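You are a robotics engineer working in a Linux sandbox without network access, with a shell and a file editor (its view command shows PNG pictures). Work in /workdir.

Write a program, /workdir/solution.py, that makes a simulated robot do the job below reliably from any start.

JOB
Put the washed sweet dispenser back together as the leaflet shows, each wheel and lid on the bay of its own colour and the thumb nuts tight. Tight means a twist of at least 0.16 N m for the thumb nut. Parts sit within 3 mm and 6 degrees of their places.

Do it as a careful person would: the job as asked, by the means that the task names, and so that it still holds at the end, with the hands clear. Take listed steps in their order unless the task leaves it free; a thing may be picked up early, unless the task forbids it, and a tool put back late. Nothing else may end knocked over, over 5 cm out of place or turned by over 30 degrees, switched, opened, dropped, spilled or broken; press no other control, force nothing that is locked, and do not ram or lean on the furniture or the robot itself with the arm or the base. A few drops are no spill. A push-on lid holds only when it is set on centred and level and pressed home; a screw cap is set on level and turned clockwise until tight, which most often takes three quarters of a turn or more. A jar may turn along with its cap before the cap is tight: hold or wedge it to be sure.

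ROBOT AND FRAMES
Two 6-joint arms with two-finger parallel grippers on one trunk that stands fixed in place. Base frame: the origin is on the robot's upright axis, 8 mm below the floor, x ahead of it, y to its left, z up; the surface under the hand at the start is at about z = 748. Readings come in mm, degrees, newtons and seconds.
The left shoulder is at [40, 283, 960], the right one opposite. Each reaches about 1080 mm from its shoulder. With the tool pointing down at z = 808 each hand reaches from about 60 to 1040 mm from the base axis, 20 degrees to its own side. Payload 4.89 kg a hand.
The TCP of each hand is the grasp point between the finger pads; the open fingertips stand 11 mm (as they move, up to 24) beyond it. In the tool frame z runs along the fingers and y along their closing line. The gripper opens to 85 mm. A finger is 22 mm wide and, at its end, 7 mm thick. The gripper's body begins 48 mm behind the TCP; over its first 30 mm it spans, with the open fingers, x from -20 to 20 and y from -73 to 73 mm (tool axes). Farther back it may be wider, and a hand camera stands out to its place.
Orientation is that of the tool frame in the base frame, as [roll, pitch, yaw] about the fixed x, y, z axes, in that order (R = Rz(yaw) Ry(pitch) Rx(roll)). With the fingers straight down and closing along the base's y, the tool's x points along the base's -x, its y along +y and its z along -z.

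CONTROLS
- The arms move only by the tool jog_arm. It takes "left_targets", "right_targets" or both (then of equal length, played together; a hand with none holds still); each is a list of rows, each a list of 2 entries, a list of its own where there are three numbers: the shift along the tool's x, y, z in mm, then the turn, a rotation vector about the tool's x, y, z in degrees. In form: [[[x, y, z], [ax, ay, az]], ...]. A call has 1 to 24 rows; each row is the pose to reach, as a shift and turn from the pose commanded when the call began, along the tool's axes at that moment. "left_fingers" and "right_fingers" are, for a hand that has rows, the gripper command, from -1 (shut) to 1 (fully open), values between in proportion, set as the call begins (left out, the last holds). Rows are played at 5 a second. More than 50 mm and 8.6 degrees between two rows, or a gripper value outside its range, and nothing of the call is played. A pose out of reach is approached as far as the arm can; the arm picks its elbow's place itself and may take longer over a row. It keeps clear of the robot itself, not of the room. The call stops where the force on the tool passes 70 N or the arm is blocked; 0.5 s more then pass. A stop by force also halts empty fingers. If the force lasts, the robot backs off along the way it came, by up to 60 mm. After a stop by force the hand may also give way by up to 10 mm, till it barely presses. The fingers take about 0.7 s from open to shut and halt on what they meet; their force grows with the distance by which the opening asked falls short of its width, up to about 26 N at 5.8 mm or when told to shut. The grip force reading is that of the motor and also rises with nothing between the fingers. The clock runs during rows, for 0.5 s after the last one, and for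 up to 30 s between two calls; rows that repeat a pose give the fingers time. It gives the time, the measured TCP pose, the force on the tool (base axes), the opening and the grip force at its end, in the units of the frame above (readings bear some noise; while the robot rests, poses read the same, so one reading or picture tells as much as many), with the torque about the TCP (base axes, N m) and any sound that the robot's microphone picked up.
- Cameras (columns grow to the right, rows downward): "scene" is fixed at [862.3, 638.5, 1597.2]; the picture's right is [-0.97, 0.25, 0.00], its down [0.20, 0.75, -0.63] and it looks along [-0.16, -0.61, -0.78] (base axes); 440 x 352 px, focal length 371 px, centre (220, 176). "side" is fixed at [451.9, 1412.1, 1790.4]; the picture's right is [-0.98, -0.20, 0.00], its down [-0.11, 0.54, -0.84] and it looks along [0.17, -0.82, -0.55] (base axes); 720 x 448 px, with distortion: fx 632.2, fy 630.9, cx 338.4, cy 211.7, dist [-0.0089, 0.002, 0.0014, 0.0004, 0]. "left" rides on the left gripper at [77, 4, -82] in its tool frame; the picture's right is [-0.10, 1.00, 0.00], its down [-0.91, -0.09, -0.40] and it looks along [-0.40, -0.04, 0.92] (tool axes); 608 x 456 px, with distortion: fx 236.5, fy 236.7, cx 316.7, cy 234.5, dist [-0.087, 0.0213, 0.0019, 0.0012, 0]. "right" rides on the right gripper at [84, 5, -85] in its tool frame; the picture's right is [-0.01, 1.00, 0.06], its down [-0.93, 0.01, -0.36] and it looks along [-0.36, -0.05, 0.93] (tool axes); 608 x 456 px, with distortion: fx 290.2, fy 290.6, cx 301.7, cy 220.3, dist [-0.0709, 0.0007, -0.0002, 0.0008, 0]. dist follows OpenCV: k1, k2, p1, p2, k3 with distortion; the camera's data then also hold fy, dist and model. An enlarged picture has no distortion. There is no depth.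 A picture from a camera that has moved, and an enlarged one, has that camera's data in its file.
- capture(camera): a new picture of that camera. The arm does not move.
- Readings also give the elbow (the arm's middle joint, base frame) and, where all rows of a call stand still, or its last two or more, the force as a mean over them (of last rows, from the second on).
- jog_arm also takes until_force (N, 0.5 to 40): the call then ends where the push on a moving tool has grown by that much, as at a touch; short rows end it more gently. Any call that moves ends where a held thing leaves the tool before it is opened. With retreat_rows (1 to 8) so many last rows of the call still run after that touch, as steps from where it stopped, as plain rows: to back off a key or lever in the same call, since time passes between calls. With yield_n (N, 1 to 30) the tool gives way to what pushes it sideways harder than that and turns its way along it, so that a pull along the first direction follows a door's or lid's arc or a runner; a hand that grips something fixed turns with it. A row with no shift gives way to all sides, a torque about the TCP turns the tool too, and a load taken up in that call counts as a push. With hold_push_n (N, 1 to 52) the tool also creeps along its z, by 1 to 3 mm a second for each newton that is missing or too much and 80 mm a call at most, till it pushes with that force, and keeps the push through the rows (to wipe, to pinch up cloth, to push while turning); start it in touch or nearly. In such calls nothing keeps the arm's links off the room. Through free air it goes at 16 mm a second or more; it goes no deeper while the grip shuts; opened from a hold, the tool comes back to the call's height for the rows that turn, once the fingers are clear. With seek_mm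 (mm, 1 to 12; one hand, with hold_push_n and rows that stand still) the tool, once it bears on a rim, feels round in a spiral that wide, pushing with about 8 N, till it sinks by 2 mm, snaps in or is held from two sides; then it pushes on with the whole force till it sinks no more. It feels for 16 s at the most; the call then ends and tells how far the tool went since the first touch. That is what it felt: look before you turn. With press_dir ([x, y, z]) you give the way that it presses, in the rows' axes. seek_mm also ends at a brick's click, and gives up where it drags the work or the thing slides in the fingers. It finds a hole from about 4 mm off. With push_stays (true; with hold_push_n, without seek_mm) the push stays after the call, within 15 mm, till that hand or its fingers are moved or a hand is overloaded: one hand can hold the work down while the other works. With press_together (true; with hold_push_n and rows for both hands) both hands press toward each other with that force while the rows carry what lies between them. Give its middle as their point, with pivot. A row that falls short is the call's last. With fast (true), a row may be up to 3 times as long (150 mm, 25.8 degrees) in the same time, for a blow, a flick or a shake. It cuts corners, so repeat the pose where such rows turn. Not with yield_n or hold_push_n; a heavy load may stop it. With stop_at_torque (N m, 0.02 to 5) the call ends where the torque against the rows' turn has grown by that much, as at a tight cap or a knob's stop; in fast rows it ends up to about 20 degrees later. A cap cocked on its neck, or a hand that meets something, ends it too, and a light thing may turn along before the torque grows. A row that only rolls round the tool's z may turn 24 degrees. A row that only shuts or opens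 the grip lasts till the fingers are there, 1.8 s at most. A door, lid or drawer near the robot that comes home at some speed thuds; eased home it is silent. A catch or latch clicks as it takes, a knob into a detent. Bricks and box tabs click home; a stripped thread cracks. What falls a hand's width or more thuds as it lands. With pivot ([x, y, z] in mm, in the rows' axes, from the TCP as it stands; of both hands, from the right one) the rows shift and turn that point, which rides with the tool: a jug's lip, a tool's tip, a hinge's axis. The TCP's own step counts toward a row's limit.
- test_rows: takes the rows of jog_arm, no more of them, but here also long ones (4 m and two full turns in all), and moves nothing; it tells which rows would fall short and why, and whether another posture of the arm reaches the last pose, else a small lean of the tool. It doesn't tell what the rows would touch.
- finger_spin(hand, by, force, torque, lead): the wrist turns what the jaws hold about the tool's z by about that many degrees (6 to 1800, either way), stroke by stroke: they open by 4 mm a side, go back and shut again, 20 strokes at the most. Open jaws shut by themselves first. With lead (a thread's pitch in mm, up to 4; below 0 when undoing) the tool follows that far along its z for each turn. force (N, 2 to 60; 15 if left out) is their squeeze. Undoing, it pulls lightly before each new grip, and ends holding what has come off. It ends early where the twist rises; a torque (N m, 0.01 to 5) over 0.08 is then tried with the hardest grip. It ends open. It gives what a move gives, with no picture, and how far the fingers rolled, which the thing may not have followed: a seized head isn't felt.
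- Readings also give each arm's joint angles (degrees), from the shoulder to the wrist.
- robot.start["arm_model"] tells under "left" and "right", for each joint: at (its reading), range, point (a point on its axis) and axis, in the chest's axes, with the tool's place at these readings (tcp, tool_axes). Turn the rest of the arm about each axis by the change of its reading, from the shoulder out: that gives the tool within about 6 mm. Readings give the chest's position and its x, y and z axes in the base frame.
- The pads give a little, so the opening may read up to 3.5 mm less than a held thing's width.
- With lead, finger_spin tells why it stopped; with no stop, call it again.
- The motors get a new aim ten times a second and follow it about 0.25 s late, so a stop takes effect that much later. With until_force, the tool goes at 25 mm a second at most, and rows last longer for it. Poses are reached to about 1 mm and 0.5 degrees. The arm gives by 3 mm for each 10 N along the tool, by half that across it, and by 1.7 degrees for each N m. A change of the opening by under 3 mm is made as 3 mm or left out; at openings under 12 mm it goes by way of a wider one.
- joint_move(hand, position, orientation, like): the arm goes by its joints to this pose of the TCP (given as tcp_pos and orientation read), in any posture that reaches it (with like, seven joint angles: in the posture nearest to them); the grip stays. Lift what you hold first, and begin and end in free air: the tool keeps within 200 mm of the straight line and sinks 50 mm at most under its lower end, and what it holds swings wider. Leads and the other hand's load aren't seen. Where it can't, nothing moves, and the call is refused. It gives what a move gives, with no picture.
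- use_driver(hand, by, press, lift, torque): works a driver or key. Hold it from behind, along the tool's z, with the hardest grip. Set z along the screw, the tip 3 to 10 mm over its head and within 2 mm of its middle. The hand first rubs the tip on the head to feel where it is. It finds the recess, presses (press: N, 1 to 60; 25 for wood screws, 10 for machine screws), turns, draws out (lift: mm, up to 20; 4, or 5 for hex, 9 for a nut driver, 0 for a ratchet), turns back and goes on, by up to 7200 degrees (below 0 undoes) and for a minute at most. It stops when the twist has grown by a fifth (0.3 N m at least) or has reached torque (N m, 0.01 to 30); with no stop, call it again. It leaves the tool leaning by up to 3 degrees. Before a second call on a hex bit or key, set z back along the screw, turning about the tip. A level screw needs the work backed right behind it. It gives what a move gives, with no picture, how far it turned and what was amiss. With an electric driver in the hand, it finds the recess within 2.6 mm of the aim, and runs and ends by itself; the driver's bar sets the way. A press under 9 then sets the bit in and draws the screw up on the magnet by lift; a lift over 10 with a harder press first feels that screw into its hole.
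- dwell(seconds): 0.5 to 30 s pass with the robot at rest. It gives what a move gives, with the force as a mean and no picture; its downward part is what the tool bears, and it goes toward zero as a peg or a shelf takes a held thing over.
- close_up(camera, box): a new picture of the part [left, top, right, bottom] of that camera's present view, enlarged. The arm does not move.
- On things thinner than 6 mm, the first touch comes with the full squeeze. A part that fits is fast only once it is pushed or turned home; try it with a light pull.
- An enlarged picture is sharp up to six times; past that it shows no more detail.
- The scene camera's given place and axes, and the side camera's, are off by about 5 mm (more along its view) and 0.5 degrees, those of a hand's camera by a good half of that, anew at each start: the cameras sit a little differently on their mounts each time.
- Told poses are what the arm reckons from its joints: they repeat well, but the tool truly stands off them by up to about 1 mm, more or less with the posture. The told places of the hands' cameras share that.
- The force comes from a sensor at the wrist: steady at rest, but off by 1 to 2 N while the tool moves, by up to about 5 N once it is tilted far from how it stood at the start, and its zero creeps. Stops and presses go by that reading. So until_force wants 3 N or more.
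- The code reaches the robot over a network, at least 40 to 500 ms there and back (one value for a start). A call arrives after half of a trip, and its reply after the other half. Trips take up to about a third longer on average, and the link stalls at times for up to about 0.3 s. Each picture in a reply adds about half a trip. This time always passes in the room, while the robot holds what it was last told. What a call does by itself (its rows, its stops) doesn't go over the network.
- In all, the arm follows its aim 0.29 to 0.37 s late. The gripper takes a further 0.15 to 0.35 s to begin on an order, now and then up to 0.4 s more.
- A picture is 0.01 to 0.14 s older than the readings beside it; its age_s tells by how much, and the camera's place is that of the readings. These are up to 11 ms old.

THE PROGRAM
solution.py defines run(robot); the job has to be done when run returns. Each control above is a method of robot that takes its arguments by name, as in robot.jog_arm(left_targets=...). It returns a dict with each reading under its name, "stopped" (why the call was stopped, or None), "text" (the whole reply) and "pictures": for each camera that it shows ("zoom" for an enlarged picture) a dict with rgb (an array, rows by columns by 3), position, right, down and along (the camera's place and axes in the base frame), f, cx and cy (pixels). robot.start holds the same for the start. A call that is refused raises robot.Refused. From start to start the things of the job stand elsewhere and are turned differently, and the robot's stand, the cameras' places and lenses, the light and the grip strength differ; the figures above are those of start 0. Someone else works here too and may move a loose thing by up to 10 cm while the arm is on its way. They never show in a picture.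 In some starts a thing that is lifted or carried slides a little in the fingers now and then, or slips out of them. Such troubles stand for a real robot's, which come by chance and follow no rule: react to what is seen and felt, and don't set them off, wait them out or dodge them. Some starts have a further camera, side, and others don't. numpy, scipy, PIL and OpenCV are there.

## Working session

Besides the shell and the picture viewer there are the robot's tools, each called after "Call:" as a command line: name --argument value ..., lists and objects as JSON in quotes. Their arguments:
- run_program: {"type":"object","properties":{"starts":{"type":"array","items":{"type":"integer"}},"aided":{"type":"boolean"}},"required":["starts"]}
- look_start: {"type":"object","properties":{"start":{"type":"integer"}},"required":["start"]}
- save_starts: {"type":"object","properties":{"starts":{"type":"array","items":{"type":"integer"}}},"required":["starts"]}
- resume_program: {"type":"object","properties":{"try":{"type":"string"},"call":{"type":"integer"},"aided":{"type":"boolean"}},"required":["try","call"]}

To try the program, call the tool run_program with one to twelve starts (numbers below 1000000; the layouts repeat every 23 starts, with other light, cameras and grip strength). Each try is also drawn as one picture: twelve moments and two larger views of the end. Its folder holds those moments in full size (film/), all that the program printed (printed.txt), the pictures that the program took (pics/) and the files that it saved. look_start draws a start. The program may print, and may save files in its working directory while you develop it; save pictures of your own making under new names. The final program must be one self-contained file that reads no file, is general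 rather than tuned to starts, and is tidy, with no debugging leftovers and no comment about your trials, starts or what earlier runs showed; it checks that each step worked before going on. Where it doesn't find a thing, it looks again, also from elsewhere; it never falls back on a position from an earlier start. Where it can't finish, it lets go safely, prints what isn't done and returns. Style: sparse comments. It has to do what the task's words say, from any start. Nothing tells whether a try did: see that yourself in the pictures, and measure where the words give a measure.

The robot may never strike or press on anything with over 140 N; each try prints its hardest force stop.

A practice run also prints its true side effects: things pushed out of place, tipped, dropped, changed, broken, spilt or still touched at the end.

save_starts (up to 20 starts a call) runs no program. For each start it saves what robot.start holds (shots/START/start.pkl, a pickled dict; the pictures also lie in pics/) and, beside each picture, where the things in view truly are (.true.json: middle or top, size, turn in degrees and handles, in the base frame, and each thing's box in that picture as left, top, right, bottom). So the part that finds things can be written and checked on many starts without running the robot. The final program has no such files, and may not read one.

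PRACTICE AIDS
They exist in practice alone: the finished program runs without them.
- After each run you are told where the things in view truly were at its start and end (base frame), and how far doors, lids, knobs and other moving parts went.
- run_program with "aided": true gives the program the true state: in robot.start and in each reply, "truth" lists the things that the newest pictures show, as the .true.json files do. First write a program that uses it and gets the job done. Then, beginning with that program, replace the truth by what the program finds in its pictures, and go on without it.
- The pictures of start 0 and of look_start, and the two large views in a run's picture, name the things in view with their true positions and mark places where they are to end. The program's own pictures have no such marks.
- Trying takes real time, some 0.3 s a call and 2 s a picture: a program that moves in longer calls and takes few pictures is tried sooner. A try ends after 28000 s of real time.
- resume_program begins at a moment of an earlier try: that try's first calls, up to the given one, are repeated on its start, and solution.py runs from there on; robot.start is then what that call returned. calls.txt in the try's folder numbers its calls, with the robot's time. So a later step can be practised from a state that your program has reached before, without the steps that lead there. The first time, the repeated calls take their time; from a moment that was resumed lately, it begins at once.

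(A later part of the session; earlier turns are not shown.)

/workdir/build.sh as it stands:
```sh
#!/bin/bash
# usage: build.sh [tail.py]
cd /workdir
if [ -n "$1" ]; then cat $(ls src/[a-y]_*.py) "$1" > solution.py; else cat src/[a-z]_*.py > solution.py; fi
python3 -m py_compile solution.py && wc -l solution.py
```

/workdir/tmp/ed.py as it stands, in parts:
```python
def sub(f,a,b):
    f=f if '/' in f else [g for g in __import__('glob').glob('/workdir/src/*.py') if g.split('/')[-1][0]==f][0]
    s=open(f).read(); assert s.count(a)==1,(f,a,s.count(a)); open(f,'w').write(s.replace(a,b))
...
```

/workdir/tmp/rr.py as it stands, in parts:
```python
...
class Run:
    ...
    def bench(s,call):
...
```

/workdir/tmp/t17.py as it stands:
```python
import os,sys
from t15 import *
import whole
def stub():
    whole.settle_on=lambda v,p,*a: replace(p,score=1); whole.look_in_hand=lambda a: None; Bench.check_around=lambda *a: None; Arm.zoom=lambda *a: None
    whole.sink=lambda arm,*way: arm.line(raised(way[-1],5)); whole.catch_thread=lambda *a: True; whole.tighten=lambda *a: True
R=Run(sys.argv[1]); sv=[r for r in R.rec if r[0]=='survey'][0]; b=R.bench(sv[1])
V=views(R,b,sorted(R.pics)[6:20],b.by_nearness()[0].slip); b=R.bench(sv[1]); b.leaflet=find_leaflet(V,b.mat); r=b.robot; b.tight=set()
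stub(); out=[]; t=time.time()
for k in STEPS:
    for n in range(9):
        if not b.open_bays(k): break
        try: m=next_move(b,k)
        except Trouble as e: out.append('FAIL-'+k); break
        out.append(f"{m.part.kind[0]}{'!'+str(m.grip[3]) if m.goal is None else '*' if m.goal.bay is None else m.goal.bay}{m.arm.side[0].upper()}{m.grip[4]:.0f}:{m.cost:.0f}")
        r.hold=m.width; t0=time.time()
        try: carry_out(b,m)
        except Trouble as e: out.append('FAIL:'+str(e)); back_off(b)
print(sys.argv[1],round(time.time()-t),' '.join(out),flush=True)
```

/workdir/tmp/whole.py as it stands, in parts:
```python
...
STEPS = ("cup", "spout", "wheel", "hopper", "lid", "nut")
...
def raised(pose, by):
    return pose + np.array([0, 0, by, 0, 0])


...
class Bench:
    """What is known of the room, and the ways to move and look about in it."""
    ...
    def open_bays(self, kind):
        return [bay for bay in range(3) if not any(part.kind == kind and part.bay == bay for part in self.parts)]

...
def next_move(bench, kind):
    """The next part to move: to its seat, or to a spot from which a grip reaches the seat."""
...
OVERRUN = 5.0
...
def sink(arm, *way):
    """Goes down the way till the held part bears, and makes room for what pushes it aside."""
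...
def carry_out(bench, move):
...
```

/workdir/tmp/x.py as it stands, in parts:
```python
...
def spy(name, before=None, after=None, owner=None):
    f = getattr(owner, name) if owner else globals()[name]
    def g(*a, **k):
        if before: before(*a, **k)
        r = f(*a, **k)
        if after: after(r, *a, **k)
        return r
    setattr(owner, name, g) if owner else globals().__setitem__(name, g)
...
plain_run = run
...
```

```bash
cd /workdir && cat src/i_work.py src/j_nuts.py src/y_run.py; cat tmp/x_trace.py
```

```text
# ---------------------------------------------------------------- handling the parts

DEPTH_PLAY = {"nut": 3.8, None: 6.0}  # a part that stops this near its goal's height is down
OVERRUN = 5.0
RETRY_SHIFTS = ((0, 0), (0, 0), (-1.5, 0), (1.5, 0), (0, 1.5), (0, -1.5))


def check_grip(arm):
    if arm.grasp is None or arm.width < arm.held_width - 5:
        arm.grasp = None
        raise Trouble("a part has left the fingers")


def pick(bench, move):
    arm, part, scale = move.arm, move.part, bench.scale
    grip = on_part(part, move.grip)
    bench.travel(arm, raised(grip, move.hover), move.opening)
    bench.check_around(arm, part.foot)
    bench.parts = [known for known in bench.parts if not same(known, part)]
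    over = outline_points(part, scale)[:, 2].max() + fingertip(move.width) + 12 - grip[2]
    if not arm.line(raised(grip, min(over, move.hover)), step=10, rest=2, until_force=6):
        raise Trouble(f"something is in the way of the {part.kind}")
    seen = settle_on(arm.zoom(part.middle(scale), 85), part, scale, 9.0, [-8, -4, 0, 4, 8] if part.fallen else None)
    turn = wrap(seen.yaw - part.yaw, looks_alike(part))
    if proven(seen) < 0.52 or abs(turn) > 16:
        raise Trouble(f"the {part.kind} is not where it was")
    part = replace(seen, yaw=part.yaw + turn)
    grip = on_part(part, move.grip)
    if not arm.line(np.r_[grip[:2], arm.position[2], grip[3:]], grip, step=10, rest=2, until_force=6):
        raise Trouble(f"the fingers met something by the {part.kind}")
    for _ in range(3):
        arm.fingers(0)
        if abs(arm.width - move.width) < 3 or part.astray and arm.width > move.width / 4:
            break
        arm.fingers(move.opening)
    else:
        raise Trouble(f"the fingers did not close on the {part.kind}")
    arm.hold(part.moved(np.r_[0, 0, 0, squaring_turn(part, arm.axes[:, 1])], scale))
    across = outline_points(arm.grasp, scale)[:, 1]
    if arm.width > 15:
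        arm.grasp.foot[1] -= (across.min() + across.max()) / 2
    arm.line(raised(grip, 10), raised(grip, move.hover), step=15)
    check_grip(arm)


def look_in_hand(arm):
    check_grip(arm)
    part, scale = arm.held(), arm.base.scale
    seen = find_in_hand(arm.zoom(part.middle(scale), 70), part, scale, arm.axes)
    if proven(seen) > 0.5:
        arm.hold(seen)


def placing_pose(arm, foot, heading, lie=UPRIGHT):
    """The tool's pose that brings the held part's foot to a point."""
    up = arm.grasp.axes @ lie.inv().apply(UP)
    pose = np.r_[0, 0, 0, heading, np.degrees(np.arctan2(up[0], -up[2]))]
    pose[:3] = foot - tool_axes(pose) @ arm.grasp.foot
    return pose


def sink(arm, *way):
    """Goes down the way till the held part bears, and makes room for what pushes it aside."""
    calm, bottom = arm.force, way[-1][2]
    arm.line(*way, step=10, until_force=7)
    for _ in range(4):
        depth = arm.position[2] - bottom
        if depth < OVERRUN + 1.5 or arm.grasp is None:
            break
        here = arm.pose + np.r_[0.2 * (arm.force - calm)[:2], 0, 0, 0]
        arm.line(here, raised(here, -depth), step=10, until_force=9)
        if arm.position[2] - bottom > depth - 1:
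            break
    check_grip(arm)


def lower(bench, arm, goal, heading):
    """Sets the held part down by touch, till it stops at the goal's height."""
    scale, kind = bench.scale, KINDS[goal.kind]
    ahead, left, _ = np.c_[turned(arm.base.yaw).T, np.zeros((3, 2))]
    rise, fitted = rise_over(goal, scale), goal.kind if goal.bay is not None else None
    bench.travel(arm, raised(placing_pose(arm, goal.foot, heading, goal.lie), rise))
    for forward, aside in RETRY_SHIFTS:
        look_in_hand(arm)
        pose = placing_pose(arm, goal.foot, heading, goal.lie) + forward * ahead + aside * left
        above, way = raised(pose, rise), []
        if fitted == "spout":  # its plate has to pass the block's edge before the rail takes it
            mouth = (kind.mouth - kind.seat[1]) * scale
            above, way = above - 1.8 * ahead, [raised(pose, mouth - 3) - 1.8 * ahead, raised(pose, mouth - 10)]
        if fitted == "nut":
            pose = raised(pose, THREAD_RUN)
        arm.settle(above)
        sink(arm, *way, raised(pose, -OVERRUN))
        short = 0.0 if arm.grasp.astray else arm.position[2] - pose[2]
        if 0.8 - OVERRUN < short < DEPTH_PLAY.get(fitted, 2.8) and (fitted != "nut" or catch_thread(bench, arm)):
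            return
        arm.line(raised(arm.pose, above[2] - arm.position[2]), step=10, rest=1, until_force=20)
    raise Trouble(f"the {goal.kind} did not go into its place")


def laid(arm, goal, axes):
    """The goal with the held part's colour, and with its yaw at these axes of the tool."""
    yaw = heading_of(axes @ arm.grasp.axes @ goal.lie.inv().apply([1, 0, 0]))
    return replace(goal, yaw=yaw, colour=arm.grasp.colour)


def let_go(bench, arm, goal):
    bench.parts.append(laid(arm, goal, arm.axes))
    arm.grasp = None
    arm.fingers(arm.held_width + RELEASE_PLAY)
    arm.rise()


def set_aside(bench, arm, lie=None):
    """Sets the held part on a handy spot of the mat, turned so that a fallen one can be tipped further."""
    look_in_hand(arm)
    if lie is None:
        lie = max(LIES[arm.grasp.kind], key=lambda lie: lie.apply(UP @ arm.held().axes)[2])
        lie = lie if lie.apply(UP @ arm.held().axes)[2] > 0.95 else arm.held().lie
    kind, scale, room = arm.grasp.kind, bench.scale, bench.obstacles(arm)
    room.floor -= 12 if arm.grasp.astray else 4  # the part may have slid in the fingers
    hand, here = arm.model.hand(arm.width, arm.width + PICK_PLAY), arm.model.unwound(arm.pose)
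    model = Part(kind, np.zeros(3), lie=lie)
    models = [laid(arm, model, tool_axes(placing_pose(arm, model.foot, heading, lie))) for heading in HEADINGS]
    options = []
    for rank, spot in enumerate(free_spots(bench, model)):
        goals = [resting(model, spot, scale) for model in models]
        poses = np.array([arm.model.unwound(placing_pose(arm, goal.foot, heading, lie)) for goal, heading in zip(goals, HEADINGS)])
        cost = pose_costs(arm.model, room, poses, hand, HOVER) + pose_gap(poses, here) / 200 + rank / 2
        if model.fallen:
            onward = turning_grips(model, better_lie(model), scale)
            poses = np.concatenate([on_part(goal, onward.grip) for goal in goals])
            cost += pose_costs(arm.model, room, poses, hand, onward.hover).reshape(len(goals), -1).min(1, initial=DETOUR_COST)
        options.append((cost.min(), rank, goals[np.argmin(cost)], HEADINGS[np.argmin(cost)]))
        if rank > 3 + min(options)[0]:
            break
    for cost, _, goal, heading in sorted(options)[:4]:
        check_grip(arm)
        if np.isfinite(cost):
            with suppress(Trouble):
                lower(bench, arm, goal, heading)
                return let_go(bench, arm, goal)
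    raise Trouble("there is no room to set a part down")


def carry_out(bench, move):
    arm, goal = move.arm, move.goal
    bench.take_turn(arm)
    pick(bench, move)
    if goal is None:
        set_aside(bench, arm, None if move.part.astray else move.lie)
        if move.part.fallen:
            spot = bench.parts[-1].middle(bench.scale)
            bench.parts[-1:] = bench.examine(arm, spot, [move.part.kind]) or bench.parts[-1:]
        return
    lower(bench, arm, goal, goal.yaw + move.grip[3])
    if goal.kind == "nut" and goal.bay is not None and tighten(bench, arm, goal):
        bench.tight.add(goal.bay)
    let_go(bench, arm, goal)


def back_off(bench):
    """Lifts the hands clear; what they still hold is set down on the mat."""
    for arm in bench.arms:
        arm.rise()
        if arm.grasp:
            arm.grasp.astray = True
            set_aside(bench, arm)


# ---------------------------------------------------------------- the thumb nuts

THREAD_PITCH, THREAD_RUN, TIGHT_TORQUE = 1.25, 8.3, 0.23


def free_stroke(bench, arm, foot):
    """How far the hand can turn the nut clockwise, in whole flats."""
    poses = np.array([placing_pose(arm, foot, arm.pose[3] - turn) for turn in range(10, 121, 10)])
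    hand = arm.model.hand(arm.held_width, arm.held_width + RELEASE_PLAY)
    free = np.isfinite(pose_costs(arm.model, bench.obstacles(arm), poses, hand, least=3))
    return 30 * max(np.argmin(np.r_[free, False]) // 3, 1)


def stroke(arm, foot, heading, turns):
    return [raised(placing_pose(arm, foot, heading - turn), -THREAD_PITCH * turn / 360) for turn in turns]


def catch_thread(bench, arm):
    """Turns the nut under a light push; true if a pull then fails to lift it. The hand ends at its first heading."""
    grasp, foot, heading = arm.grasp, arm.held().foot, arm.pose[3]
    rows = stroke(arm, foot, heading, np.r_[0, 0, 0, 0:free_stroke(bench, arm, foot) + 1:6])
    arm.play(rows, hold_push_n=8, press_dir=(-UP @ arm.axes).round(4).tolist(), yield_n=2, stop_at_torque=0.2)
    low = arm.pose
    arm.line(raised(low, 10), step=2, rest=1, until_force=5)
    check_grip(arm)
    caught = arm.position[2] - low[2] < 2.5
    rows = stroke(arm, arm.held().foot, heading, np.r_[wrap(heading - arm.pose[3]):0:-7.5, 0, 0])
    if caught:
        arm.fingers(arm.held_width + RELEASE_PLAY)
    arm.play(rows)
    arm.grasp = grasp
    return caught


def tighten(bench, arm, seat):
    """Runs the nut down; true if it takes the torque, and only after most of its thread."""
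    grasp, sunk, tight = arm.grasp, 0.0, False
    for _ in range(5 if abs(arm.pose[4]) < 3 else 0):
        reply = arm.robot.finger_spin(hand=arm.side, by=1440, force=15, torque=TIGHT_TORQUE, lead=THREAD_PITCH)
        arm.read(reply)
        arm.grasp, sunk = grasp, sunk + THREAD_PITCH * reply.get("fingers rolled", 0) / 360
        if arm.stopped:
            tight = "rose to the torque" in arm.stopped
            break
    if not tight:
        tight, farther = tighten_by_strokes(bench, arm, seat)
        arm.grasp, sunk = grasp, sunk + farther
    return tight and sunk > THREAD_RUN / 2


def tighten_by_strokes(bench, arm, seat):
    """For a leaning hand, which has to swing round the rod. Gives whether the nut is tight, and how far it went."""
    def twist():
        return arm.torque[2] + np.cross(arm.position - foot, arm.force)[2] / 1000

    foot, heading, idle = arm.held().foot, arm.pose[3], []
    rows = stroke(arm, foot, heading, np.arange(0, free_stroke(bench, arm, foot) + 1, 1.5))
    feed = rows[0][2] - rows[-1][2]
    for sunk in np.arange(0, 1.6 * THREAD_RUN, feed):
        way = [raised(row, -min(sunk, max(foot[2] - seat.foot[2], 0))) for row in rows]
        idle.append(twist())
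        arm.fingers(0)
        arm.play(way[5::5] + way[-1:], stop_at_torque=0.12)
        at = int(np.clip(round(wrap(heading - arm.pose[3]) / 1.5), 0, len(way) - 1))
        twists = [twist() - np.median(idle)]
        while (len(twists) > 1 or arm.stopped) and at + 2 < len(way):
            at += 2
            arm.play(way[at - 1:at + 1] + way[at:at + 1])
            twists.append(twist() - np.median(idle))
            if min(twists[-2:]) > TIGHT_TORQUE or len(twists) > 6 and np.mean(twists[-4:]) > 0.85 * TIGHT_TORQUE:
                return True, sunk
        arm.fingers(arm.held_width + RELEASE_PLAY)
        arm.play(way[at::-5] + way[:1] * 2)
    return False, sunk


# ---------------------------------------------------------------- the job

PATIENCE = 6  # setbacks without progress; an impasse counts as three


def assemble(bench):
    for kind in STEPS:
        for _ in range(12):
            if bench.open_bays(kind):
                carry_out(bench, next_move(bench, kind))
        if bench.open_bays(kind):
            raise Trouble(f"a {kind} could not be brought to its place")


def run(robot):
    bench, setbacks = Bench(robot), []
    while not setbacks or setbacks.count(setbacks[-1]) < PATIENCE:
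        try:
            back_off(bench)
            bench.survey()
            assemble(bench)
            break
        except (Trouble, robot.Refused) as trouble:
            print(f"Setback: {trouble}.")
            setbacks += [sum(part.bay is not None for part in bench.parts)] * (3 if isinstance(trouble, Impasse) else 1)
    with suppress(Trouble, robot.Refused):
        back_off(bench)
    for arm in bench.arms if bench.mat else ():
        with suppress(Trouble, robot.Refused):
            if arm.grasp:
                arm.line(raised(arm.pose, bench.table - arm.position[2]), step=10, until_force=6)
                let_go(bench, arm, arm.held())
            bench.park(arm)
    undone = [f"{kind} of the {bench.colours[bay]} bay" for kind in STEPS for bay in range(3)
              if bay in bench.open_bays(kind) or kind == "nut" and bay not in bench.tight]
    print("Not done: " + ", ".join(undone) + "." if undone else "The dispenser is assembled.")


# ---- dev tracing
import time, re, pickle, traceback, builtins
np.set_printoptions(suppress=True, linewidth=200, precision=1)
YAW = "yaw"; TR = open('trace.txt', 'w'); ST = dict(n=0, t=0, truth=None, bench=None); REC = []
def tr(*a): builtins.print(f"[{ST['n']} {ST['t']:.0f}s]", *a, file=TR, flush=True)
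def print(*a): tr('PRINT', *a); builtins.print(f"[{ST['n']}]", *a)
USUAL = ('time_s', 'tcp_pos', 'orientation', 'contact_force', 'mean force', 'wrist_torque', 'width', 'gripper_force', 'joint angles', 'elbow', 'chest', 'truth', 'picture', 'joints allow')
class Spy:
    def __init__(s, r): s.r, s.start, s.Refused = r, r.start, r.Refused
    def __getattr__(s, name):
        def call(**kw):
            ST['n'] += 1
            rep = getattr(s.r, name)(**kw); ST['t'] = rep.get('time_s', ST['t'])
            if rep.get('truth') and name == 'close_up': ST['truth'] = rep['truth']
            odd = [l for l in rep.get('text', '').split('\n') if l.strip() and not any(u in l.split(':')[0] for u in USUAL)]
            if name not in ('close_up', 'capture'):
                side = kw.get('hand') or ('left' if 'left_targets' in kw else 'right')
                if ST.get('strokes'): tr('   TW', side[0], round(rep[side + '_orientation'][2]), rep[side + '_wrist_torque'][2], np.array(rep[side + '_contact_force']), rep[side + '_width'], ' | '.join(odd)[:60])
                elif odd or 'until_force' in kw or name != 'jog_arm' or side + '_fingers' in kw:
                    tr('  ', name, side[0], np.array(rep[side + '_tcp_pos']), 'F', np.array(rep[side + '_contact_force']), 'w', rep[side + '_width'], ' | '.join(odd)[:330])
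            return rep
        return call
def near_truth(p, scale):
    T = ST['truth']
    if not T: return ''
    T = T['things'] if isinstance(T, dict) else T
    t = min(T, key=lambda t: np.linalg.norm(np.array(t['centre']) - p.middle(scale)))
    d = p.middle(scale) - t['centre']
    return f"err {d} tilt {t.get('tilt')} dyaw {wrap(p.yaw - t[YAW] - 90, 360 if p.fallen else 30):.1f}" if np.linalg.norm(d) < 25 else ''
def spy(name, before=None, after=None, owner=None):
    f = getattr(owner, name) if owner else globals()[name]
    def g(*a, **k):
        if before: before(*a, **k)
        r = f(*a, **k)
        if after: after(r, *a, **k)
        return r
    setattr(owner, name, g) if owner else globals().__setitem__(name, g)
def flat(p): return dict(kind=p.kind, foot=p.foot.copy(), yaw=p.yaw, colour=p.colour, score=p.score, bay=p.bay, lie=p.lie, astray=p.astray)
def state(b):
    fr = lambda f: f and (f.origin, f.yaw, f.scale)
    return dict(parts=[flat(p) for p in b.parts], base=fr(b.base), mat=fr(b.mat), leaflet=fr(b.leaflet), clutter=b.clutter, colours=b.colours, more=dict(doubts=[], tight=set(b.tight)),
                arms={a.side: (a.slip, fr(a.base), a.pose, a.width) for a in b.arms})
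def on_move(b, m):
    REC.append(('move', ST['n'], state(b)))
    tr(f"MOVE {m.part.kind} {m.part.colour} {m.part.foot} -> {m.goal and (m.goal.bay, m.goal.foot.round().tolist())} {m.arm.side} grip {m.grip} cost {m.cost:.0f}")
spy('carry_out', on_move)
def on_hand(r, view, part, scale, axes):
    REC.append(('hand', ST['n'], flat(part), flat(r), scale, axes, np.packbits(view.hidden), view.origin, view.axes))
    tr('  in hand', part.kind, f'{r.score:.2f}', (r.middle(scale) - part.middle(scale)) @ axes, Rotation.from_matrix(axes.T @ r.axes @ part.axes.T @ axes).as_rotvec(degrees=True), near_truth(r, scale))
spy('find_in_hand', after=on_hand)
def on_settle(r, view, part, scale, reach, *a):
    if reach > 3.5: tr('  seen', part.kind, f'{r.score:.2f}', r.foot - part.foot, near_truth(r, scale))
spy('settle_on', after=on_settle)
def on_lower(r, b, arm, goal, *a):
    h = arm.held(); tr('  down', goal.kind, (h.foot - goal.foot) @ turned(b.base.yaw))
spy('lower', after=on_lower)
def on_survey(r, b, *a, **k):
    ST['bench'] = b; REC.append(('survey', ST['n'], state(b)))
    tr('SURVEY', len(b.parts), b.base, f'leaflet {b.leaflet.scale:.2f}', ' '.join(f"{p.kind[0]}{p.score:.2f}" for p in b.parts if p.bay is None))
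spy('survey', after=on_survey, owner=Bench)
spy('zoom', after=lambda r, a, *k: REC.append(('zoom', ST['n'], a.side, a.pose.copy(), a.width)), owner=Arm)
spy('tighten_by_strokes', lambda *a: ST.update(strokes=1), lambda r, *a: (ST.update(strokes=0), tr('STROKES', r)))
plain_run = run
def run(robot):
    REC.append(('start', 0, {k: ({c: {a: b for a, b in p.items() if a != 'rgb'} for c, p in v.items()} if k == 'pictures' else v) for k, v in robot.start.items()}))
    try: (resumed if 'resumed' in globals() else plain_run)(Spy(robot))
    except Exception: print(traceback.format_exc()[-700:])
    finally:
        tr('cpu', time.process_time()); pickle.dump(REC, open('rec.pkl', 'wb')); b = ST['bench']
        if b: builtins.print('rods', [b.base.at([ROD_X, bay_y(i), 0])[:2].round().tolist() for i in range(3)], 'yaw', round(wrap(b.base.yaw - 90)), 'z', [round(seat_of(k, 0, b.base).middle(b.scale)[2]) for k in STEPS])
def on_exam(r, b, arm, spot, kinds):
    REC.append(('exam', ST['n'], spot, kinds, ST['truth']))
    tr('  EXAM', spot, kinds, [(p.kind, round(tip_of(p.lie)), round(p.yaw), f'{p.score:.2f}', near_truth(p, b.scale)) for p in r])
spy('examine', after=on_exam, owner=Bench)
def on_astray(r, views, kind, scale, *a):
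    b = ST['bench']; REC.append(('astray', ST['n'], kind, flat(r), state(b), ST['truth']))
    tr('  ASTRAY', kind, f'{r.score:.2f}', b.base.local(r.middle(scale)), 'tilt', round(np.degrees(np.arccos(r.axes[2, 2]))), near_truth(r, scale))
spy('find_astray', after=on_astray)
```

```bash
cd /workdir && cat > tmp/b_recover.py <<'EOF'
def go(b, robot):
    global assemble
    due = next(k for k in STEPS if b.open_bays(k)); first = ST['n']
    def assemble(bench):
        for _ in range(8):
            if bench.open_bays(due): carry_out(bench, next_move(bench, due))
    def cap(*a, **k):
        if ST['n'] > first + 420: raise RuntimeError('capped')
    spy('travel', cap, owner=Bench)
    Bench.__init__ = lambda s, r: s.__dict__.update(b.__dict__); plain_run(robot)
EOF
sed -n '1,400p' runs/030_start169/trace.txt | grep -n -E "MOVE|PRINT|SURVEY|left the tool" | head; sed -n 55,64p runs/030_start169/calls.txt | cut -c1-150; python3 tmp/mk_resume.py 030_start169 60 tmp/b_recover.py
```

```text
1:[50 120s] SURVEY 18 Frame(origin=array([764.1, -72.9, 735.5]), yaw=np.float64(338.10935747361646), scale=np.float64(0.9055732580737952)) leaflet 1.10 c0.78 c0.77 w0.93 w0.92 c0.73 w0.92 s0.79 h0.56 l0.92 l0.92 s0.73 h0.52 h0.48 s0.67 l0.83 n0.92 n0.90 n0.84
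2:[50 120s] MOVE cup None [ 635.  -177.4  735.5] -> (0, [795.0, 3.0, 744.0]) right grip [ -2.3   0.8  41.8 160.  -12. ] cost 1
9:[60 170s]    jog_arm r [792.5   4.7 878.9] F [ 0.8  0.2 -0.7] w 15.6 stopped in row 10 (right hand): the held thing left the tool; the commanded pose is now the measured one
10:[60 170s] PRINT Setback: the right arm was stopped: stopped in row 10 (right hand): the held thing left the tool; the commanded pose is now the measured one.
57:[191 499s] SURVEY 17 Frame(origin=array([764.1, -72.9, 735.5]), yaw=np.float64(338.10935747361646), scale=np.float64(0.9055732580737952)) leaflet 1.10 h0.65 s0.83 w0.94 c0.75 w0.93 h0.61 c0.73 w0.90 s0.77 l0.94 h0.56 l0.93 l0.91 s0.72 n0.94 n0.93 n0.89
58:[191 499s] MOVE cup None [ 694.  -338.4  735.5] -> (0, [795.0, 3.0, 744.0]) right grip [ -2.1   1.2  41.8 150.  -12. ] cost 1
90:[244 615s] PRINT Setback: the cup did not go into its place.
153:[395 986s] SURVEY 17 Frame(origin=array([764.1, -72.9, 735.5]), yaw=np.float64(338.10935747361646), scale=np.float64(0.9055732580737952)) leaflet 1.10 h0.66 w0.94 c0.74 w0.92 h0.60 s0.80 c0.72 w0.90 l0.96 h0.58 s0.76 l0.93 l0.90 s0.72 n0.95 n0.91 n0.88
154:[395 986s] MOVE cup None [ 619.  -169.2  735.5] -> (0, [795.0, 3.0, 744.0]) right grip [ -2.3   0.8  41.8 160.  -12. ] cost 1
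185:[446 1100s] PRINT Setback: the cup did not go into its place.
55 158.6 s close_up
56 161.2 s jog_arm
57 163.4 s jog_arm
58 164.4 s jog_arm
59 166.9 s jog_arm
60 169.6 s jog_arm
61 173.4 s jog_arm
62 173.6 s close_up
63 176.3 s jog_arm
64 176.5 s close_up
2112 solution.py
state of ('move', 50)
```

Call:
resume_program --try "030_start169" --call 60

```text
start 169: the program ran to its end; ended at 673 s after 163 calls; force stops 0; side effects: none; picture: runs/034_start169/film.png
truly, at the start (base frame, mm): catch cup middle [635.0, -180.0, 753.0], turned 172.0 degrees; spout middle [690.0, -70.0, 752.0], turned 148.0 degrees; portion wheel middle [777.0, 119.0, 746.0], turned 163.0 degrees; hopper middle [977.0, -28.0, 778.0], turned -152.0 degrees; hopper lid middle [880.0, -228.0, 748.0], turned 102.0 degrees; catch cup middle [643.0, 2.0, 753.0], turned 73.0 degrees; spout middle [884.0, -361.0, 752.0], turned -95.0 degrees; portion wheel middle [601.0, -357.0, 746.0], turned -134.0 degrees; hopper middle [901.0, -152.0, 778.0], turned 144.0 degrees; hopper lid middle [579.0, -262.0, 748.0], turned 153.0 degrees; catch cup middle [695.0, -341.0, 753.0], turned -104.0 degrees; spout middle [895.0, 146.0, 752.0], turned 160.0 degrees; portion wheel middle [659.0, 75.0, 746.0], turned -36.0 degrees; hopper middle [954.0, 92.0, 778.0], turned -143.0 degrees; hopper lid middle [982.0, 158.0, 748.0], turned 157.0 degrees; thumb nut middle [678.0, 232.0, 745.0], turned -122.0 degrees
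truly, at the end (base frame, mm): catch cup middle [732.0, -150.0, 761.0], turned 119.0 degrees; spout middle [690.0, -70.0, 752.0], turned 148.0 degrees; portion wheel middle [777.0, 119.0, 746.0], turned 163.0 degrees; hopper middle [977.0, -28.0, 778.0], turned -152.0 degrees; hopper lid middle [880.0, -228.0, 748.0], turned 102.0 degrees; catch cup middle [763.0, -74.0, 761.0], turned 62.0 degrees; spout middle [884.0, -361.0, 752.0], turned -95.0 degrees; portion wheel middle [601.0, -357.0, 746.0], turned -134.0 degrees; hopper middle [901.0, -152.0, 778.0], turned 144.0 degrees; hopper lid middle [579.0, -262.0, 748.0], turned 153.0 degrees; catch cup middle [793.0, 2.0, 761.0], turned -106.0 degrees; spout middle [895.0, 146.0, 752.0], turned 160.0 degrees; portion wheel middle [659.0, 75.0, 746.0], turned -36.0 degrees; hopper middle [954.0, 92.0, 778.0], turned -143.0 degrees; hopper lid middle [982.0, 158.0, 748.0], turned 157.0 degrees; thumb nut middle [678.0, 232.0, 745.0], turned -122.0 degrees
[180] Setback: the cup is not where it was.
[223] Not done: spout of the red bay, spout of the yellow bay, spout of the green bay, wheel of the red bay, wheel of the yellow bay, wheel of the green bay, hopper of the red bay, hopper of the yellow bay, hopper of the green bay, lid of the red bay, lid of the yellow bay, lid of the green bay, nut of the red bay, nut of the yellow bay, nut of the green bay.
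rods [[859.0, -23.0], [828.0, -99.0], [798.0, -175.0]] yaw -112 z [760, 798, 824, 874, 919, 938]
```

```bash
cd /workdir && grep -v "^\[[0-9]* [0-9]*s\]   seen" runs/034_start169/trace.txt | cut -c1-220 | head -70; grep -n "seen" runs/034_start169/trace.txt | tail -8
```

```text
[79 227s]   EXAM [ 635.  -177.4  751.8] {'cup'} []
[79 227s]   EXAM [1109.4  200.   735.5] {'cup'} []
[85 243s]   ASTRAY cup 0.18 [ 219.4 -352.5   20. ] tilt 93 
[85 243s]   EXAM [ 841.3 -450.3  735.5] {'cup'} []
[87 258s]   EXAM [660.9 -29.4 735.5] {'cup'} []
[105 298s]   ASTRAY cup 0.61 [-14.3  58.5  34.2] tilt 165 
[112 345s]   ASTRAY cup 0.50 [-13.3  56.9  33.2] tilt 166 
[119 391s]   ASTRAY cup 0.25 [-14.5 -92.7  30. ] tilt 93 
[119 391s] SURVEY 18 Frame(origin=array([764.1, -72.9, 735.5]), yaw=np.float64(338.10935747361646), scale=np.float64(0.9055732580737952)) leaflet 1.10 c0.61 w0.94 c0.74 c0.73 s0.79 s0.77 l0.93 w0.87 l0.92 w0.86 h0.54 s0.
[119 391s] MOVE cup None [769.2 -22.3 782.2] -> None right grip [ -3.2   3.7   0.  180.  -36. ] cost 3
[120 424s]    jog_arm r [765.2 -19.8 845.9] F [ 1.2 -2.   0.3] w 54.0 
[122 430s]    jog_arm r [765.2 -19.5 821.3] F [ 0.5 -1.6  1. ] w 54.0 
[124 433s]    jog_arm r [763.3 -22.6 782.4] F [ 1.2 -1.6  0.4] w 54.0 
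[125 435s]    jog_arm r [763.2 -22.6 782.6] F [ 1.  -1.6  0.5] w 41.7 
[128 438s]   in hand cup 0.49 [-8.4 -0.   8.4] [-0. -9.  0.] 
[130 443s]   in hand cup 0.47 [0.2 0.  0.4] [0.  0.2 0. ] 
[134 453s]    jog_arm r [ 603.1 -178.5  774.8] F [ 2.1 -1.5  0.6] w 41.7 stopped in row 11 (right hand): the force on the tool changed by as much as was asked; the commanded pose now lies on the row's line, as far along 
[134 453s]   down cup [ 0.7 -0.2 -2.1]
[135 455s]    jog_arm r [ 603.  -178.6  774.8] F [ 2.1 -1.4  0.1] w 51.6 
[144 478s]   EXAM [ 621.3 -171.6  758.7] ['cup'] [('cup', 0, 3, '0.76', '')]
[144 478s] MOVE cup None [ 694.  -338.4  735.5] -> (0, [795.0, 3.0, 744.0]) right grip [ -2.4   0.4  41.8 170.  -12. ] cost 1
[145 485s]    jog_arm r [ 691.4 -337.7  876. ] F [-0.1  0.5 -0.2] w 58.8 
[147 491s]    jog_arm r [ 691.5 -337.5  803.1] F [ 0.3 -0.4  0. ] w 58.8 
[149 494s]    jog_arm r [ 693.8 -341.   777.2] F [ 1.  -0.3  0.1] w 58.8 
[150 496s]    jog_arm r [ 693.7 -340.8  777.4] F [ 0.8 -1.   0.4] w 42.9 
[154 503s]   in hand cup 0.67 [-0.1  0.   0.2] [ 0.   0.2 -0. ] 
[158 513s]    jog_arm r [792.1   2.6 784.9] F [ 0.9 -1.3  1. ] w 42.9 stopped in row 10 (right hand): the force on the tool changed by as much as was asked; the commanded pose now lies on the row's line, as far along as 
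[158 513s]   down cup [ 0.1 -0.7 -0.7]
[159 515s]    jog_arm r [791.2   3.7 785. ] F [ 0.7 -1.4  0. ] w 53.1 
[160 517s] MOVE cup None [ 614.7 -172.8  735.5] -> (2, [734.0, -149.0, 744.0]) right grip [ -2.3   0.8  41.8 160.  -12. ] cost 1
[161 522s]    jog_arm r [ 612.4 -172.4  877.2] F [ 0.7 -0.7 -0.4] w 59.1 
[163 529s]    jog_arm r [ 612.8 -171.9  803.6] F [-0.2 -1.6  0.6] w 59.1 
[165 532s]    jog_arm r [ 612.5 -173.7  776.3] F [ 1.5 -0.6  0.8] w 59.1 
[166 534s]    jog_arm r [ 612.6 -173.5  776.7] F [ 1.8 -0.4  0.4] w 42.9 
[170 540s]   in hand cup 0.71 [ 0.4 -0.  -0.1] [0.  0.4 0. ] 
[174 549s]    jog_arm r [ 731.1 -148.8  784.2] F [ 0.7 -1.1  0.7] w 42.9 stopped in row 10 (right hand): the force on the tool changed by as much as was asked; the commanded pose now lies on the row's line, as far along 
[174 549s]   down cup [ 0.4 -1.3 -0.5]
[175 551s]    jog_arm r [ 731.  -147.6  784.3] F [ 0.9 -0.8  0. ] w 53.7 
[176 553s] MOVE cup None [642.3   5.7 735.5] -> (1, [764.0, -73.0, 744.0]) right grip [ -1.6   1.9  41.8 130.  -12. ] cost 1
[177 557s]    jog_arm r [640.6   7.  877. ] F [ 0.8 -1.  -0.5] w 59.7 
[179 564s]    jog_arm r [640.7   8.  802.3] F [ 0.2 -0.9 -0.1] w 59.7 
[180 564s] PRINT Setback: the cup is not where it was.
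[204 630s]   EXAM [731.8  33.8 735.5] {'cup'} [('cup', 0, 0, '0.75', '')]
[204 630s] SURVEY 18 Frame(origin=array([764.1, -72.9, 735.5]), yaw=np.float64(338.10935747361646), scale=np.float64(0.9055732580737952)) leaflet 1.10 c0.75 w0.93 l0.96 s0.77 s0.77 w0.88 w0.87 s0.75 h0.55 l0.92 h0.53 h0.
[204 630s] MOVE cup None [731.6  32.4 735.5] -> (1, [764.0, -73.0, 744.0]) right grip [ -2.3   0.8  41.8 160.  -12. ] cost 1
[205 634s]    jog_arm r [729.6  32.9 876.1] F [ 0.2  0.  -0.3] w 59.7 
[207 641s]    jog_arm r [729.7  34.  803.5] F [ 0.4  0.  -0.9] w 59.7 
[209 644s]    jog_arm r [730.5  30.3 776.6] F [0.4 0.4 0.1] w 59.7 
[210 646s]    jog_arm r [730.2  30.3 776.6] F [ 1.  -0.6 -0.3] w 42.9 
[214 652s]   in hand cup 0.60 [-0.1  0.   0.8] [ 0.   0.4 -0. ] 
[218 661s]    jog_arm r [761.3 -71.7 788.6] F [ 0.5 -0.1 -1.1] w 42.9 stopped in row 10 (right hand): the force on the tool changed by as much as was asked; the commanded pose now lies on the row's line, as far along as 
[219 663s]    jog_arm r [761.2 -72.7 784.5] F [ 0.7 -3.   0.8] w 42.9 stopped in row 2 (right hand): the force on the tool changed by as much as was asked; the commanded pose now lies on the row's line, as far along as t
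[219 663s]   down cup [ 0.3 -1.2 -0.9]
[220 664s]    jog_arm r [761.5 -70.8 784.3] F [ 0.2 -0.1 -0.4] w 53.1 
[223 673s] PRINT Not done: spout of the red bay, spout of the yellow bay, spout of the green bay, wheel of the red bay, wheel of the yellow bay, wheel of the green bay, hopper of the red bay, hopper of the yellow bay, ho
[223 673s] cpu 199.250269197
32:[138 461s]   seen cup 0.61 [-6.1 -1.4  0. ] 
37:[148 491s]   seen cup 0.70 [ 1.7 -3.   0. ] 
47:[164 529s]   seen cup 0.67 [ 0.5 -1.6  0. ] 
57:[180 564s]   seen cup 0.02 [ 1.5 -8.6  0. ] 
59:[199 618s]   seen cup 0.82 [-0.2 -1.5  0. ] 
60:[199 618s]   seen cup 0.35 [29.5  0.3  0. ] 
61:[199 618s]   seen cup 0.55 [-1.4  0.2  0. ] 
67:[208 641s]   seen cup 0.64 [ 1.2 -2.6  0. ] 
```

```bash
cd /workdir; python3 tmp/mk_resume.py 033_start13 157 tmp/b_recover.py
```

```text
2112 solution.py
state of ('move', 144)
```

Call:
resume_program --try "033_start13" --call 157 --aided true

```text
start 13: the program ran to its end; ended at 949 s after 118 calls; force stops 0; side effects: none; picture: runs/035_start13/film.png
truly, at the start (base frame, mm): catch cup middle [622.0, -286.0, 759.0], turned 64.0 degrees; spout middle [439.0, -195.0, 758.0], turned -27.0 degrees; portion wheel middle [506.0, -203.0, 751.0], turned 107.0 degrees; hopper middle [1018.0, 102.0, 784.0], turned 178.0 degrees; hopper lid middle [530.0, -309.0, 753.0], turned 6.0 degrees; catch cup middle [758.0, -234.0, 759.0], turned 117.0 degrees; spout middle [707.0, 46.0, 758.0], turned -154.0 degrees; portion wheel middle [961.0, -168.0, 751.0], turned 29.0 degrees; hopper middle [545.0, -31.0, 784.0], turned 70.0 degrees; hopper lid middle [864.0, -269.0, 753.0], turned 117.0 degrees; catch cup middle [759.0, 17.0, 759.0], turned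 -96.0 degrees; spout middle [664.0, -20.0, 758.0], turned -167.0 degrees; portion wheel middle [458.0, -19.0, 751.0], turned 169.0 degrees; hopper middle [1076.0, -320.0, 784.0], turned -154.0 degrees; hopper lid middle [912.0, -72.0, 753.0], turned -164.0 degrees; thumb nut middle [865.0, 75.0, 750.0], turned -33.0 degrees
truly, at the end (base frame, mm): catch cup middle [798.0, -75.0, 767.0], turned -147.0 degrees; spout middle [439.0, -195.0, 758.0], turned -27.0 degrees; portion wheel middle [506.0, -203.0, 751.0], turned 107.0 degrees; hopper middle [1018.0, 102.0, 784.0], turned 178.0 degrees; hopper lid middle [530.0, -309.0, 753.0], turned 6.0 degrees; catch cup middle [633.0, -106.0, 767.0], turned -36.0 degrees; spout middle [707.0, 46.0, 758.0], turned -154.0 degrees; portion wheel middle [961.0, -168.0, 751.0], turned 29.0 degrees; hopper middle [545.0, -31.0, 784.0], turned 70.0 degrees; hopper lid middle [864.0, -269.0, 753.0], turned 117.0 degrees; catch cup middle [715.0, -90.0, 767.0], turned -101.0 degrees; spout middle [664.0, -20.0, 758.0], turned -167.0 degrees; portion wheel middle [458.0, -19.0, 751.0], turned 169.0 degrees; hopper middle [1076.0, -320.0, 784.0], turned -154.0 degrees; hopper lid middle [912.0, -72.0, 753.0], turned -164.0 degrees; thumb nut middle [865.0, 75.0, 750.0], turned -33.0 degrees
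[275] Not done: spout of the red bay, spout of the yellow bay, spout of the green bay, wheel of the red bay, wheel of the yellow bay, wheel of the green bay, hopper of the red bay, hopper of the yellow bay, hopper of the green bay, lid of the red bay, lid of the yellow bay, lid of the green bay, nut of the red bay, nut of the yellow bay, nut of the green bay.
rods [[811.0, -145.0], [728.0, -160.0], [645.0, -176.0]] yaw -169 z [767, 806, 833, 885, 931, 951]
```

```bash
cd /workdir; grep -v "^\[[0-9]* [0-9]*s\]   seen" runs/035_start13/trace.txt | cut -c1-170 | head -32; sed -n '/^\[3[3-5][0-9] /p' runs/033_start11/trace.txt | cut -c1-200 | head -30
```

```text
[181 550s]   ASTRAY cup 0.17 [141.7  28.4   8.5] tilt 44 
[181 550s]   EXAM [ 758.3 -233.6  758.4] {'cup'} []
[188 581s]   ASTRAY cup 0.20 [ 426.5 -359.4   17.2] tilt 84 
[188 581s]   EXAM [ 462.2 -532.3  741.6] {'cup'} []
[191 603s]   EXAM [ 993.7 -440.8  741.6] {'cup'} []
[199 632s]   ASTRAY cup 0.17 [-174.8 -268.7   19.6] tilt 85 
[199 632s]   EXAM [450.1  34.9 741.6] {'cup'} []
[207 667s]   ASTRAY cup 0.20 [-176.6 -258.4   21.6] tilt 89 
[207 667s]   EXAM [473.7  37.6 741.6] {'cup'} []
[207 667s]   EXAM [1130.   123.1  758.4] {'cup'} []
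[217 701s]   ASTRAY cup 0.35 [-10.8 118.6  12.3] tilt 86 
[224 748s]   ASTRAY cup 0.67 [ -1.9 -51.2  30.7] tilt 13 err [-0.3  0.  -0.8] tilt 13 dyaw -79.7
[231 797s]   ASTRAY cup 0.74 [ -1.8 -51.3  30.6] tilt 13 err [-0.4 -0.  -0.8] tilt 13 dyaw -123.2
[231 797s] SURVEY 18 Frame(origin=array([715.1, -89.8, 741.6]), yaw=np.float64(280.62821905586276), scale=np.float64(0.9348493378391499)) leaflet 1.07 c0.74 s0.82 s0.81 s
[231 797s] MOVE cup None [664.2 -98.6 753.8] -> None left grip [-19.2  10.2  44.6  80.    0. ] cost 8
[233 839s]    jog_arm l [601.3  43.5 928.3] F [-0.1  0.3 -1.1] w 16.1 
[234 842s]    jog_arm l [662.  -76.4 863. ] F [-0.5  0.1 -1.3] w 16.1 
[236 847s]    jog_arm l [662.5 -76.8 827.9] F [ 0.4 -0.5 -0.6] w 16.1 
[238 851s]    jog_arm l [663.3 -76.4 798.3] F [ 0.   0.1 -1. ] w 16.1 
[239 853s]    jog_arm l [663.1 -76.3 799.5] F [0.5 0.2 1.5] w 7.3 
[242 856s]   in hand cup 0.43 [-7.9 -0.   7.2] [ -0.  -10.8  -0. ] err [-6.1 -4.8 -8.1] tilt 13 dyaw -122.8
[244 861s]   in hand cup 0.41 [-0.4  0.  -0.1] [-0.   0.2  0. ] err [-6.4 -5.2 -8.1] tilt 13 dyaw -123.9
[248 873s]    jog_arm l [445.6 -86.9 795.5] F [ 0.1  0.2 -0.4] w 6.6 
[248 873s]   down cup [-0.4 -0.2 -5.6]
[249 875s]    jog_arm l [445.4 -86.8 795.5] F [ 0.   0.3 -0.1] w 17.1 
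[256 891s]   EXAM [ 442.2 -110.5  764.7] ['cup'] [('cup', 0, 0, '0.76', 'err [ 0.3  1.1 -0.6] tilt 0 dyaw 7.0')]
[256 891s] MOVE cup None [ 448.3 -100.9  741.6] -> (2, [634.0, -105.0, 751.0]) left grip [ -0.2   1.2  41.4 100.   -6. ] cost 1
[257 901s]    jog_arm l [373.6 -41.9 969.9] F [ 0.  -0.3 -0.7] w 60.9 
[258 904s]    jog_arm l [ 447.7 -100.1  883.6] F [-0.5  0.  -0.5] w 60.9 
[260 912s]    jog_arm l [ 448.9 -100.   809.9] F [-0.7  0.2 -0.7] w 60.9 
[262 915s]    jog_arm l [447.2 -99.9 783.2] F [-0.2  0.3 -0.7] w 60.9 
[263 918s]    jog_arm l [ 447.2 -100.   783.4] F [-0.1  0.2  2. ] w 44.1 
[333 1081s]   in hand spout 0.34 [-1.1 -0.   1.2] [-0.   0.2 -0. ] err [-3.4  1.1 -1.1] tilt 0 dyaw -0.3
[337 1091s]    jog_arm r [754.9 161.  814.6] F [-0.8  0.7  2. ] w 19.6 stopped in row 7 (right hand): the force on the tool changed by as much as was asked; the commanded pose now lies on the row's li
[337 1091s]   down spout [ 0.4 -0.3 -0.7]
[338 1093s]    jog_arm r [754.9 161.  814.6] F [-0.2  1.1  0.5] w 29.5 
[339 1094s] MOVE spout None [ 660.  -161.2  734.9] -> (0, [782.0, 237.0, 782.0]) left grip [ -2.8   0.   32.6 180.  -12. ] cost 9
[342 1110s]    jog_arm l [629.2 -92.8 901.5] F [0.5 0.1 0.2] w 36.4 
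[343 1112s]    jog_arm l [ 660.7 -163.7  867.4] F [0.3 0.8 0.1] w 36.4 
[345 1117s]    jog_arm l [ 660.3 -163.4  802. ] F [0.5 0.7 0.5] w 36.4 
[346 1117s]   seen spout 0.69 [-0.3  2.1  0. ] err [ 0.7 -4.  -0. ] tilt 0 dyaw 0.4
[347 1121s]    jog_arm l [ 659.6 -162.4  767.2] F [ 0.4 -0.1  0.5] w 36.4 
[348 1124s]    jog_arm l [ 659.7 -162.4  767.4] F [ 0.2 -0.1  0.7] w 19.6 
[353 1138s]    jog_arm l [772.4 263.1 866.5] F [ 0.  -0.7 -0.4] w 33.6 
[353 1138s] DROPPED spout [ -0.1 112.9 112.3]
[353 1138s] PRINT Setback: drop.
```

```bash
cd /workdir && cat tmp/ed.py && cat > tmp/e27.py <<'EOF'
from ed import *
sub('i', "        sink(arm, *way, raised(pose, -OVERRUN))\n", "        sink(arm, *way, raised(pose, -OVERRUN * (3 if arm.grasp.astray else 1)))\n")
EOF
cd tmp && python3 e27.py && cd .. && python3 tmp/mk_resume.py 033_start11 353 tmp/b_recover.py
```

```text
def sub(f,a,b):
    f=f if '/' in f else [g for g in __import__('glob').glob('/workdir/src/*.py') if g.split('/')[-1][0]==f][0]
    s=open(f).read(); assert s.count(a)==1,(f,a,s.count(a)); open(f,'w').write(s.replace(a,b))
def between(f,a,b):
    import glob
    s=open([g for g in glob.glob('/workdir/src/*.py') if g.split('/')[-1][0]==f][0]).read(); return s[s.index(a):s.index(b,s.index(a)) if b else None]
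2112 solution.py
state of ('move', 339)
```

Call:
resume_program --try "033_start11" --call 353 --aided true

```text
start 11: the program ran to its end; ended at 1897 s after 166 calls; force stops 0; side effects: none; picture: runs/036_start11/film.png
truly, at the start (base frame, mm): catch cup middle [679.0, -128.0, 751.0], turned -158.0 degrees; spout middle [881.0, -151.0, 750.0], turned 150.0 degrees; portion wheel middle [684.0, 419.0, 743.0], turned -134.0 degrees; hopper middle [943.0, 172.0, 775.0], turned -148.0 degrees; hopper lid middle [603.0, 241.0, 746.0], turned 70.0 degrees; catch cup middle [574.0, 406.0, 751.0], turned 92.0 degrees; spout middle [633.0, 130.0, 750.0], turned -72.0 degrees; portion wheel middle [671.0, 325.0, 743.0], turned -169.0 degrees; hopper middle [871.0, 343.0, 775.0], turned -179.0 degrees; hopper lid middle [839.0, -31.0, 746.0], turned -174.0 degrees; catch cup middle [651.0, 199.0, 751.0], turned 39.0 degrees; spout middle [628.0, -4.0, 750.0], turned -73.0 degrees; portion wheel middle [916.0, -4.0, 743.0], turned 5.0 degrees; hopper middle [836.0, 452.0, 775.0], turned -147.0 degrees; hopper lid middle [1061.0, -97.0, 746.0], turned 126.0 degrees; thumb nut middle [586.0, 153.0, 742.0], turned 151.0 degrees
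truly, at the end (base frame, mm): catch cup middle [721.0, 87.0, 759.0], turned -155.0 degrees; spout middle [738.0, 83.0, 796.0], turned -107.0 degrees; portion wheel middle [684.0, 419.0, 743.0], turned -134.0 degrees; hopper middle [943.0, 172.0, 775.0], turned -148.0 degrees; hopper lid middle [599.0, 244.0, 746.0], turned 69.0 degrees; catch cup middle [769.0, 242.0, 759.0], turned 119.0 degrees; spout middle [762.0, 159.0, 796.0], turned -107.0 degrees; portion wheel middle [671.0, 325.0, 743.0], turned -169.0 degrees; hopper middle [871.0, 343.0, 775.0], turned -179.0 degrees; hopper lid middle [839.0, -31.0, 746.0], turned -174.0 degrees; catch cup middle [745.0, 164.0, 759.0], turned 4.0 degrees; spout middle [786.0, 236.0, 796.0], turned -107.0 degrees; portion wheel middle [916.0, -4.0, 743.0], turned 5.0 degrees; hopper middle [836.0, 452.0, 775.0], turned -147.0 degrees; hopper lid middle [1061.0, -97.0, 746.0], turned 126.0 degrees; thumb nut middle [586.0, 153.0, 742.0], turned 151.0 degrees
[519] Not done: wheel of the red bay, wheel of the yellow bay, wheel of the green bay, hopper of the red bay, hopper of the yellow bay, hopper of the green bay, lid of the red bay, lid of the yellow bay, lid of the green bay, nut of the red bay, nut of the yellow bay, nut of the green bay.
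rods [[835.0, 221.0], [811.0, 144.0], [787.0, 68.0]] yaw -107 z [759, 797, 822, 871, 916, 934]
```

```bash
cd /workdir; cp -r src tmp/src_036; awk 'length>120 {print FILENAME":"FNR": "length}' src/*.py | tr '\n' ' '; python3 -c "import pyflakes" ; python3 -c "import black"; ls runs/030_start161; cat tmp/planall.sh
```

```text
src/b_views.py:200: 128 src/b_views.py:204: 139 src/b_views.py:214: 126 src/c_space.py:29: 124 src/c_space.py:68: 130 src/c_space.py:135: 128 src/c_space.py:142: 130 src/c_space.py:175: 122 src/c_space.py:223: 137 src/e_fit.py:61: 133 src/e_fit.py:78: 139 src/e_fit.py:109: 139 src/e_fit.py:110: 127 src/f_parts.py:21: 122 src/f_parts.py:148: 133 src/f_parts.py:262: 121 src/g_bench.py:93: 121 src/g_bench.py:117: 127 src/g_bench.py:121: 132 src/g_bench.py:169: 122 src/g_bench.py:175: 130 src/g_bench.py:193: 122 src/g_bench.py:228: 127 src/g_bench.py:230: 121 src/g_bench.py:234: 131 src/g_bench.py:236: 121 src/g_bench.py:241: 121 src/g_bench.py:257: 132 src/g_bench.py:294: 128 src/h_plan.py:101: 134 src/h_plan.py:131: 124 src/h_plan.py:145: 140 src/h_plan.py:244: 124 src/h_plan.py:245: 123 src/h_plan.py:246: 139 src/h_plan.py:253: 126 src/h_plan.py:257: 126 src/i_work.py:128: 131 src/i_work.py:133: 126 calls.txt
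film
film.png
pics
printed.txt
rec.pkl
solution.py
trace.txt
cd /workdir/tmp
for r in 020_start5 020_start14 020_start1 020_start0 020_start7 020_start13 020_start3 024_start2 024_start4 025_start121; do python3 t17.py $r 2>&1 | tail -1; done > p1.txt &
for r in 025_start123 025_start124 025_start127 025_start130 026_start131 026_start132 026_start133 026_start134 026_start125 026_start126; do python3 t17.py $r 2>&1 | tail -1; done > p2.txt; wait; cat p1.txt p2.txt | sed -E 's/ [cshl][0-2][LR]-?[0-9]+:[0-9]( |$)/\1/g; s/ [cshl][0-2][LR]-?[0-9]+:[0-9]( |$)/\1/g'Traceback (most recent call last):
  File "<string>", line 1, in <module>
    import pyflakes
ModuleNotFoundError: No module named 'pyflakes'
Traceback (most recent call last):
  File "<string>", line 1, in <module>
    import black
ModuleNotFoundError: No module named 'black'
```

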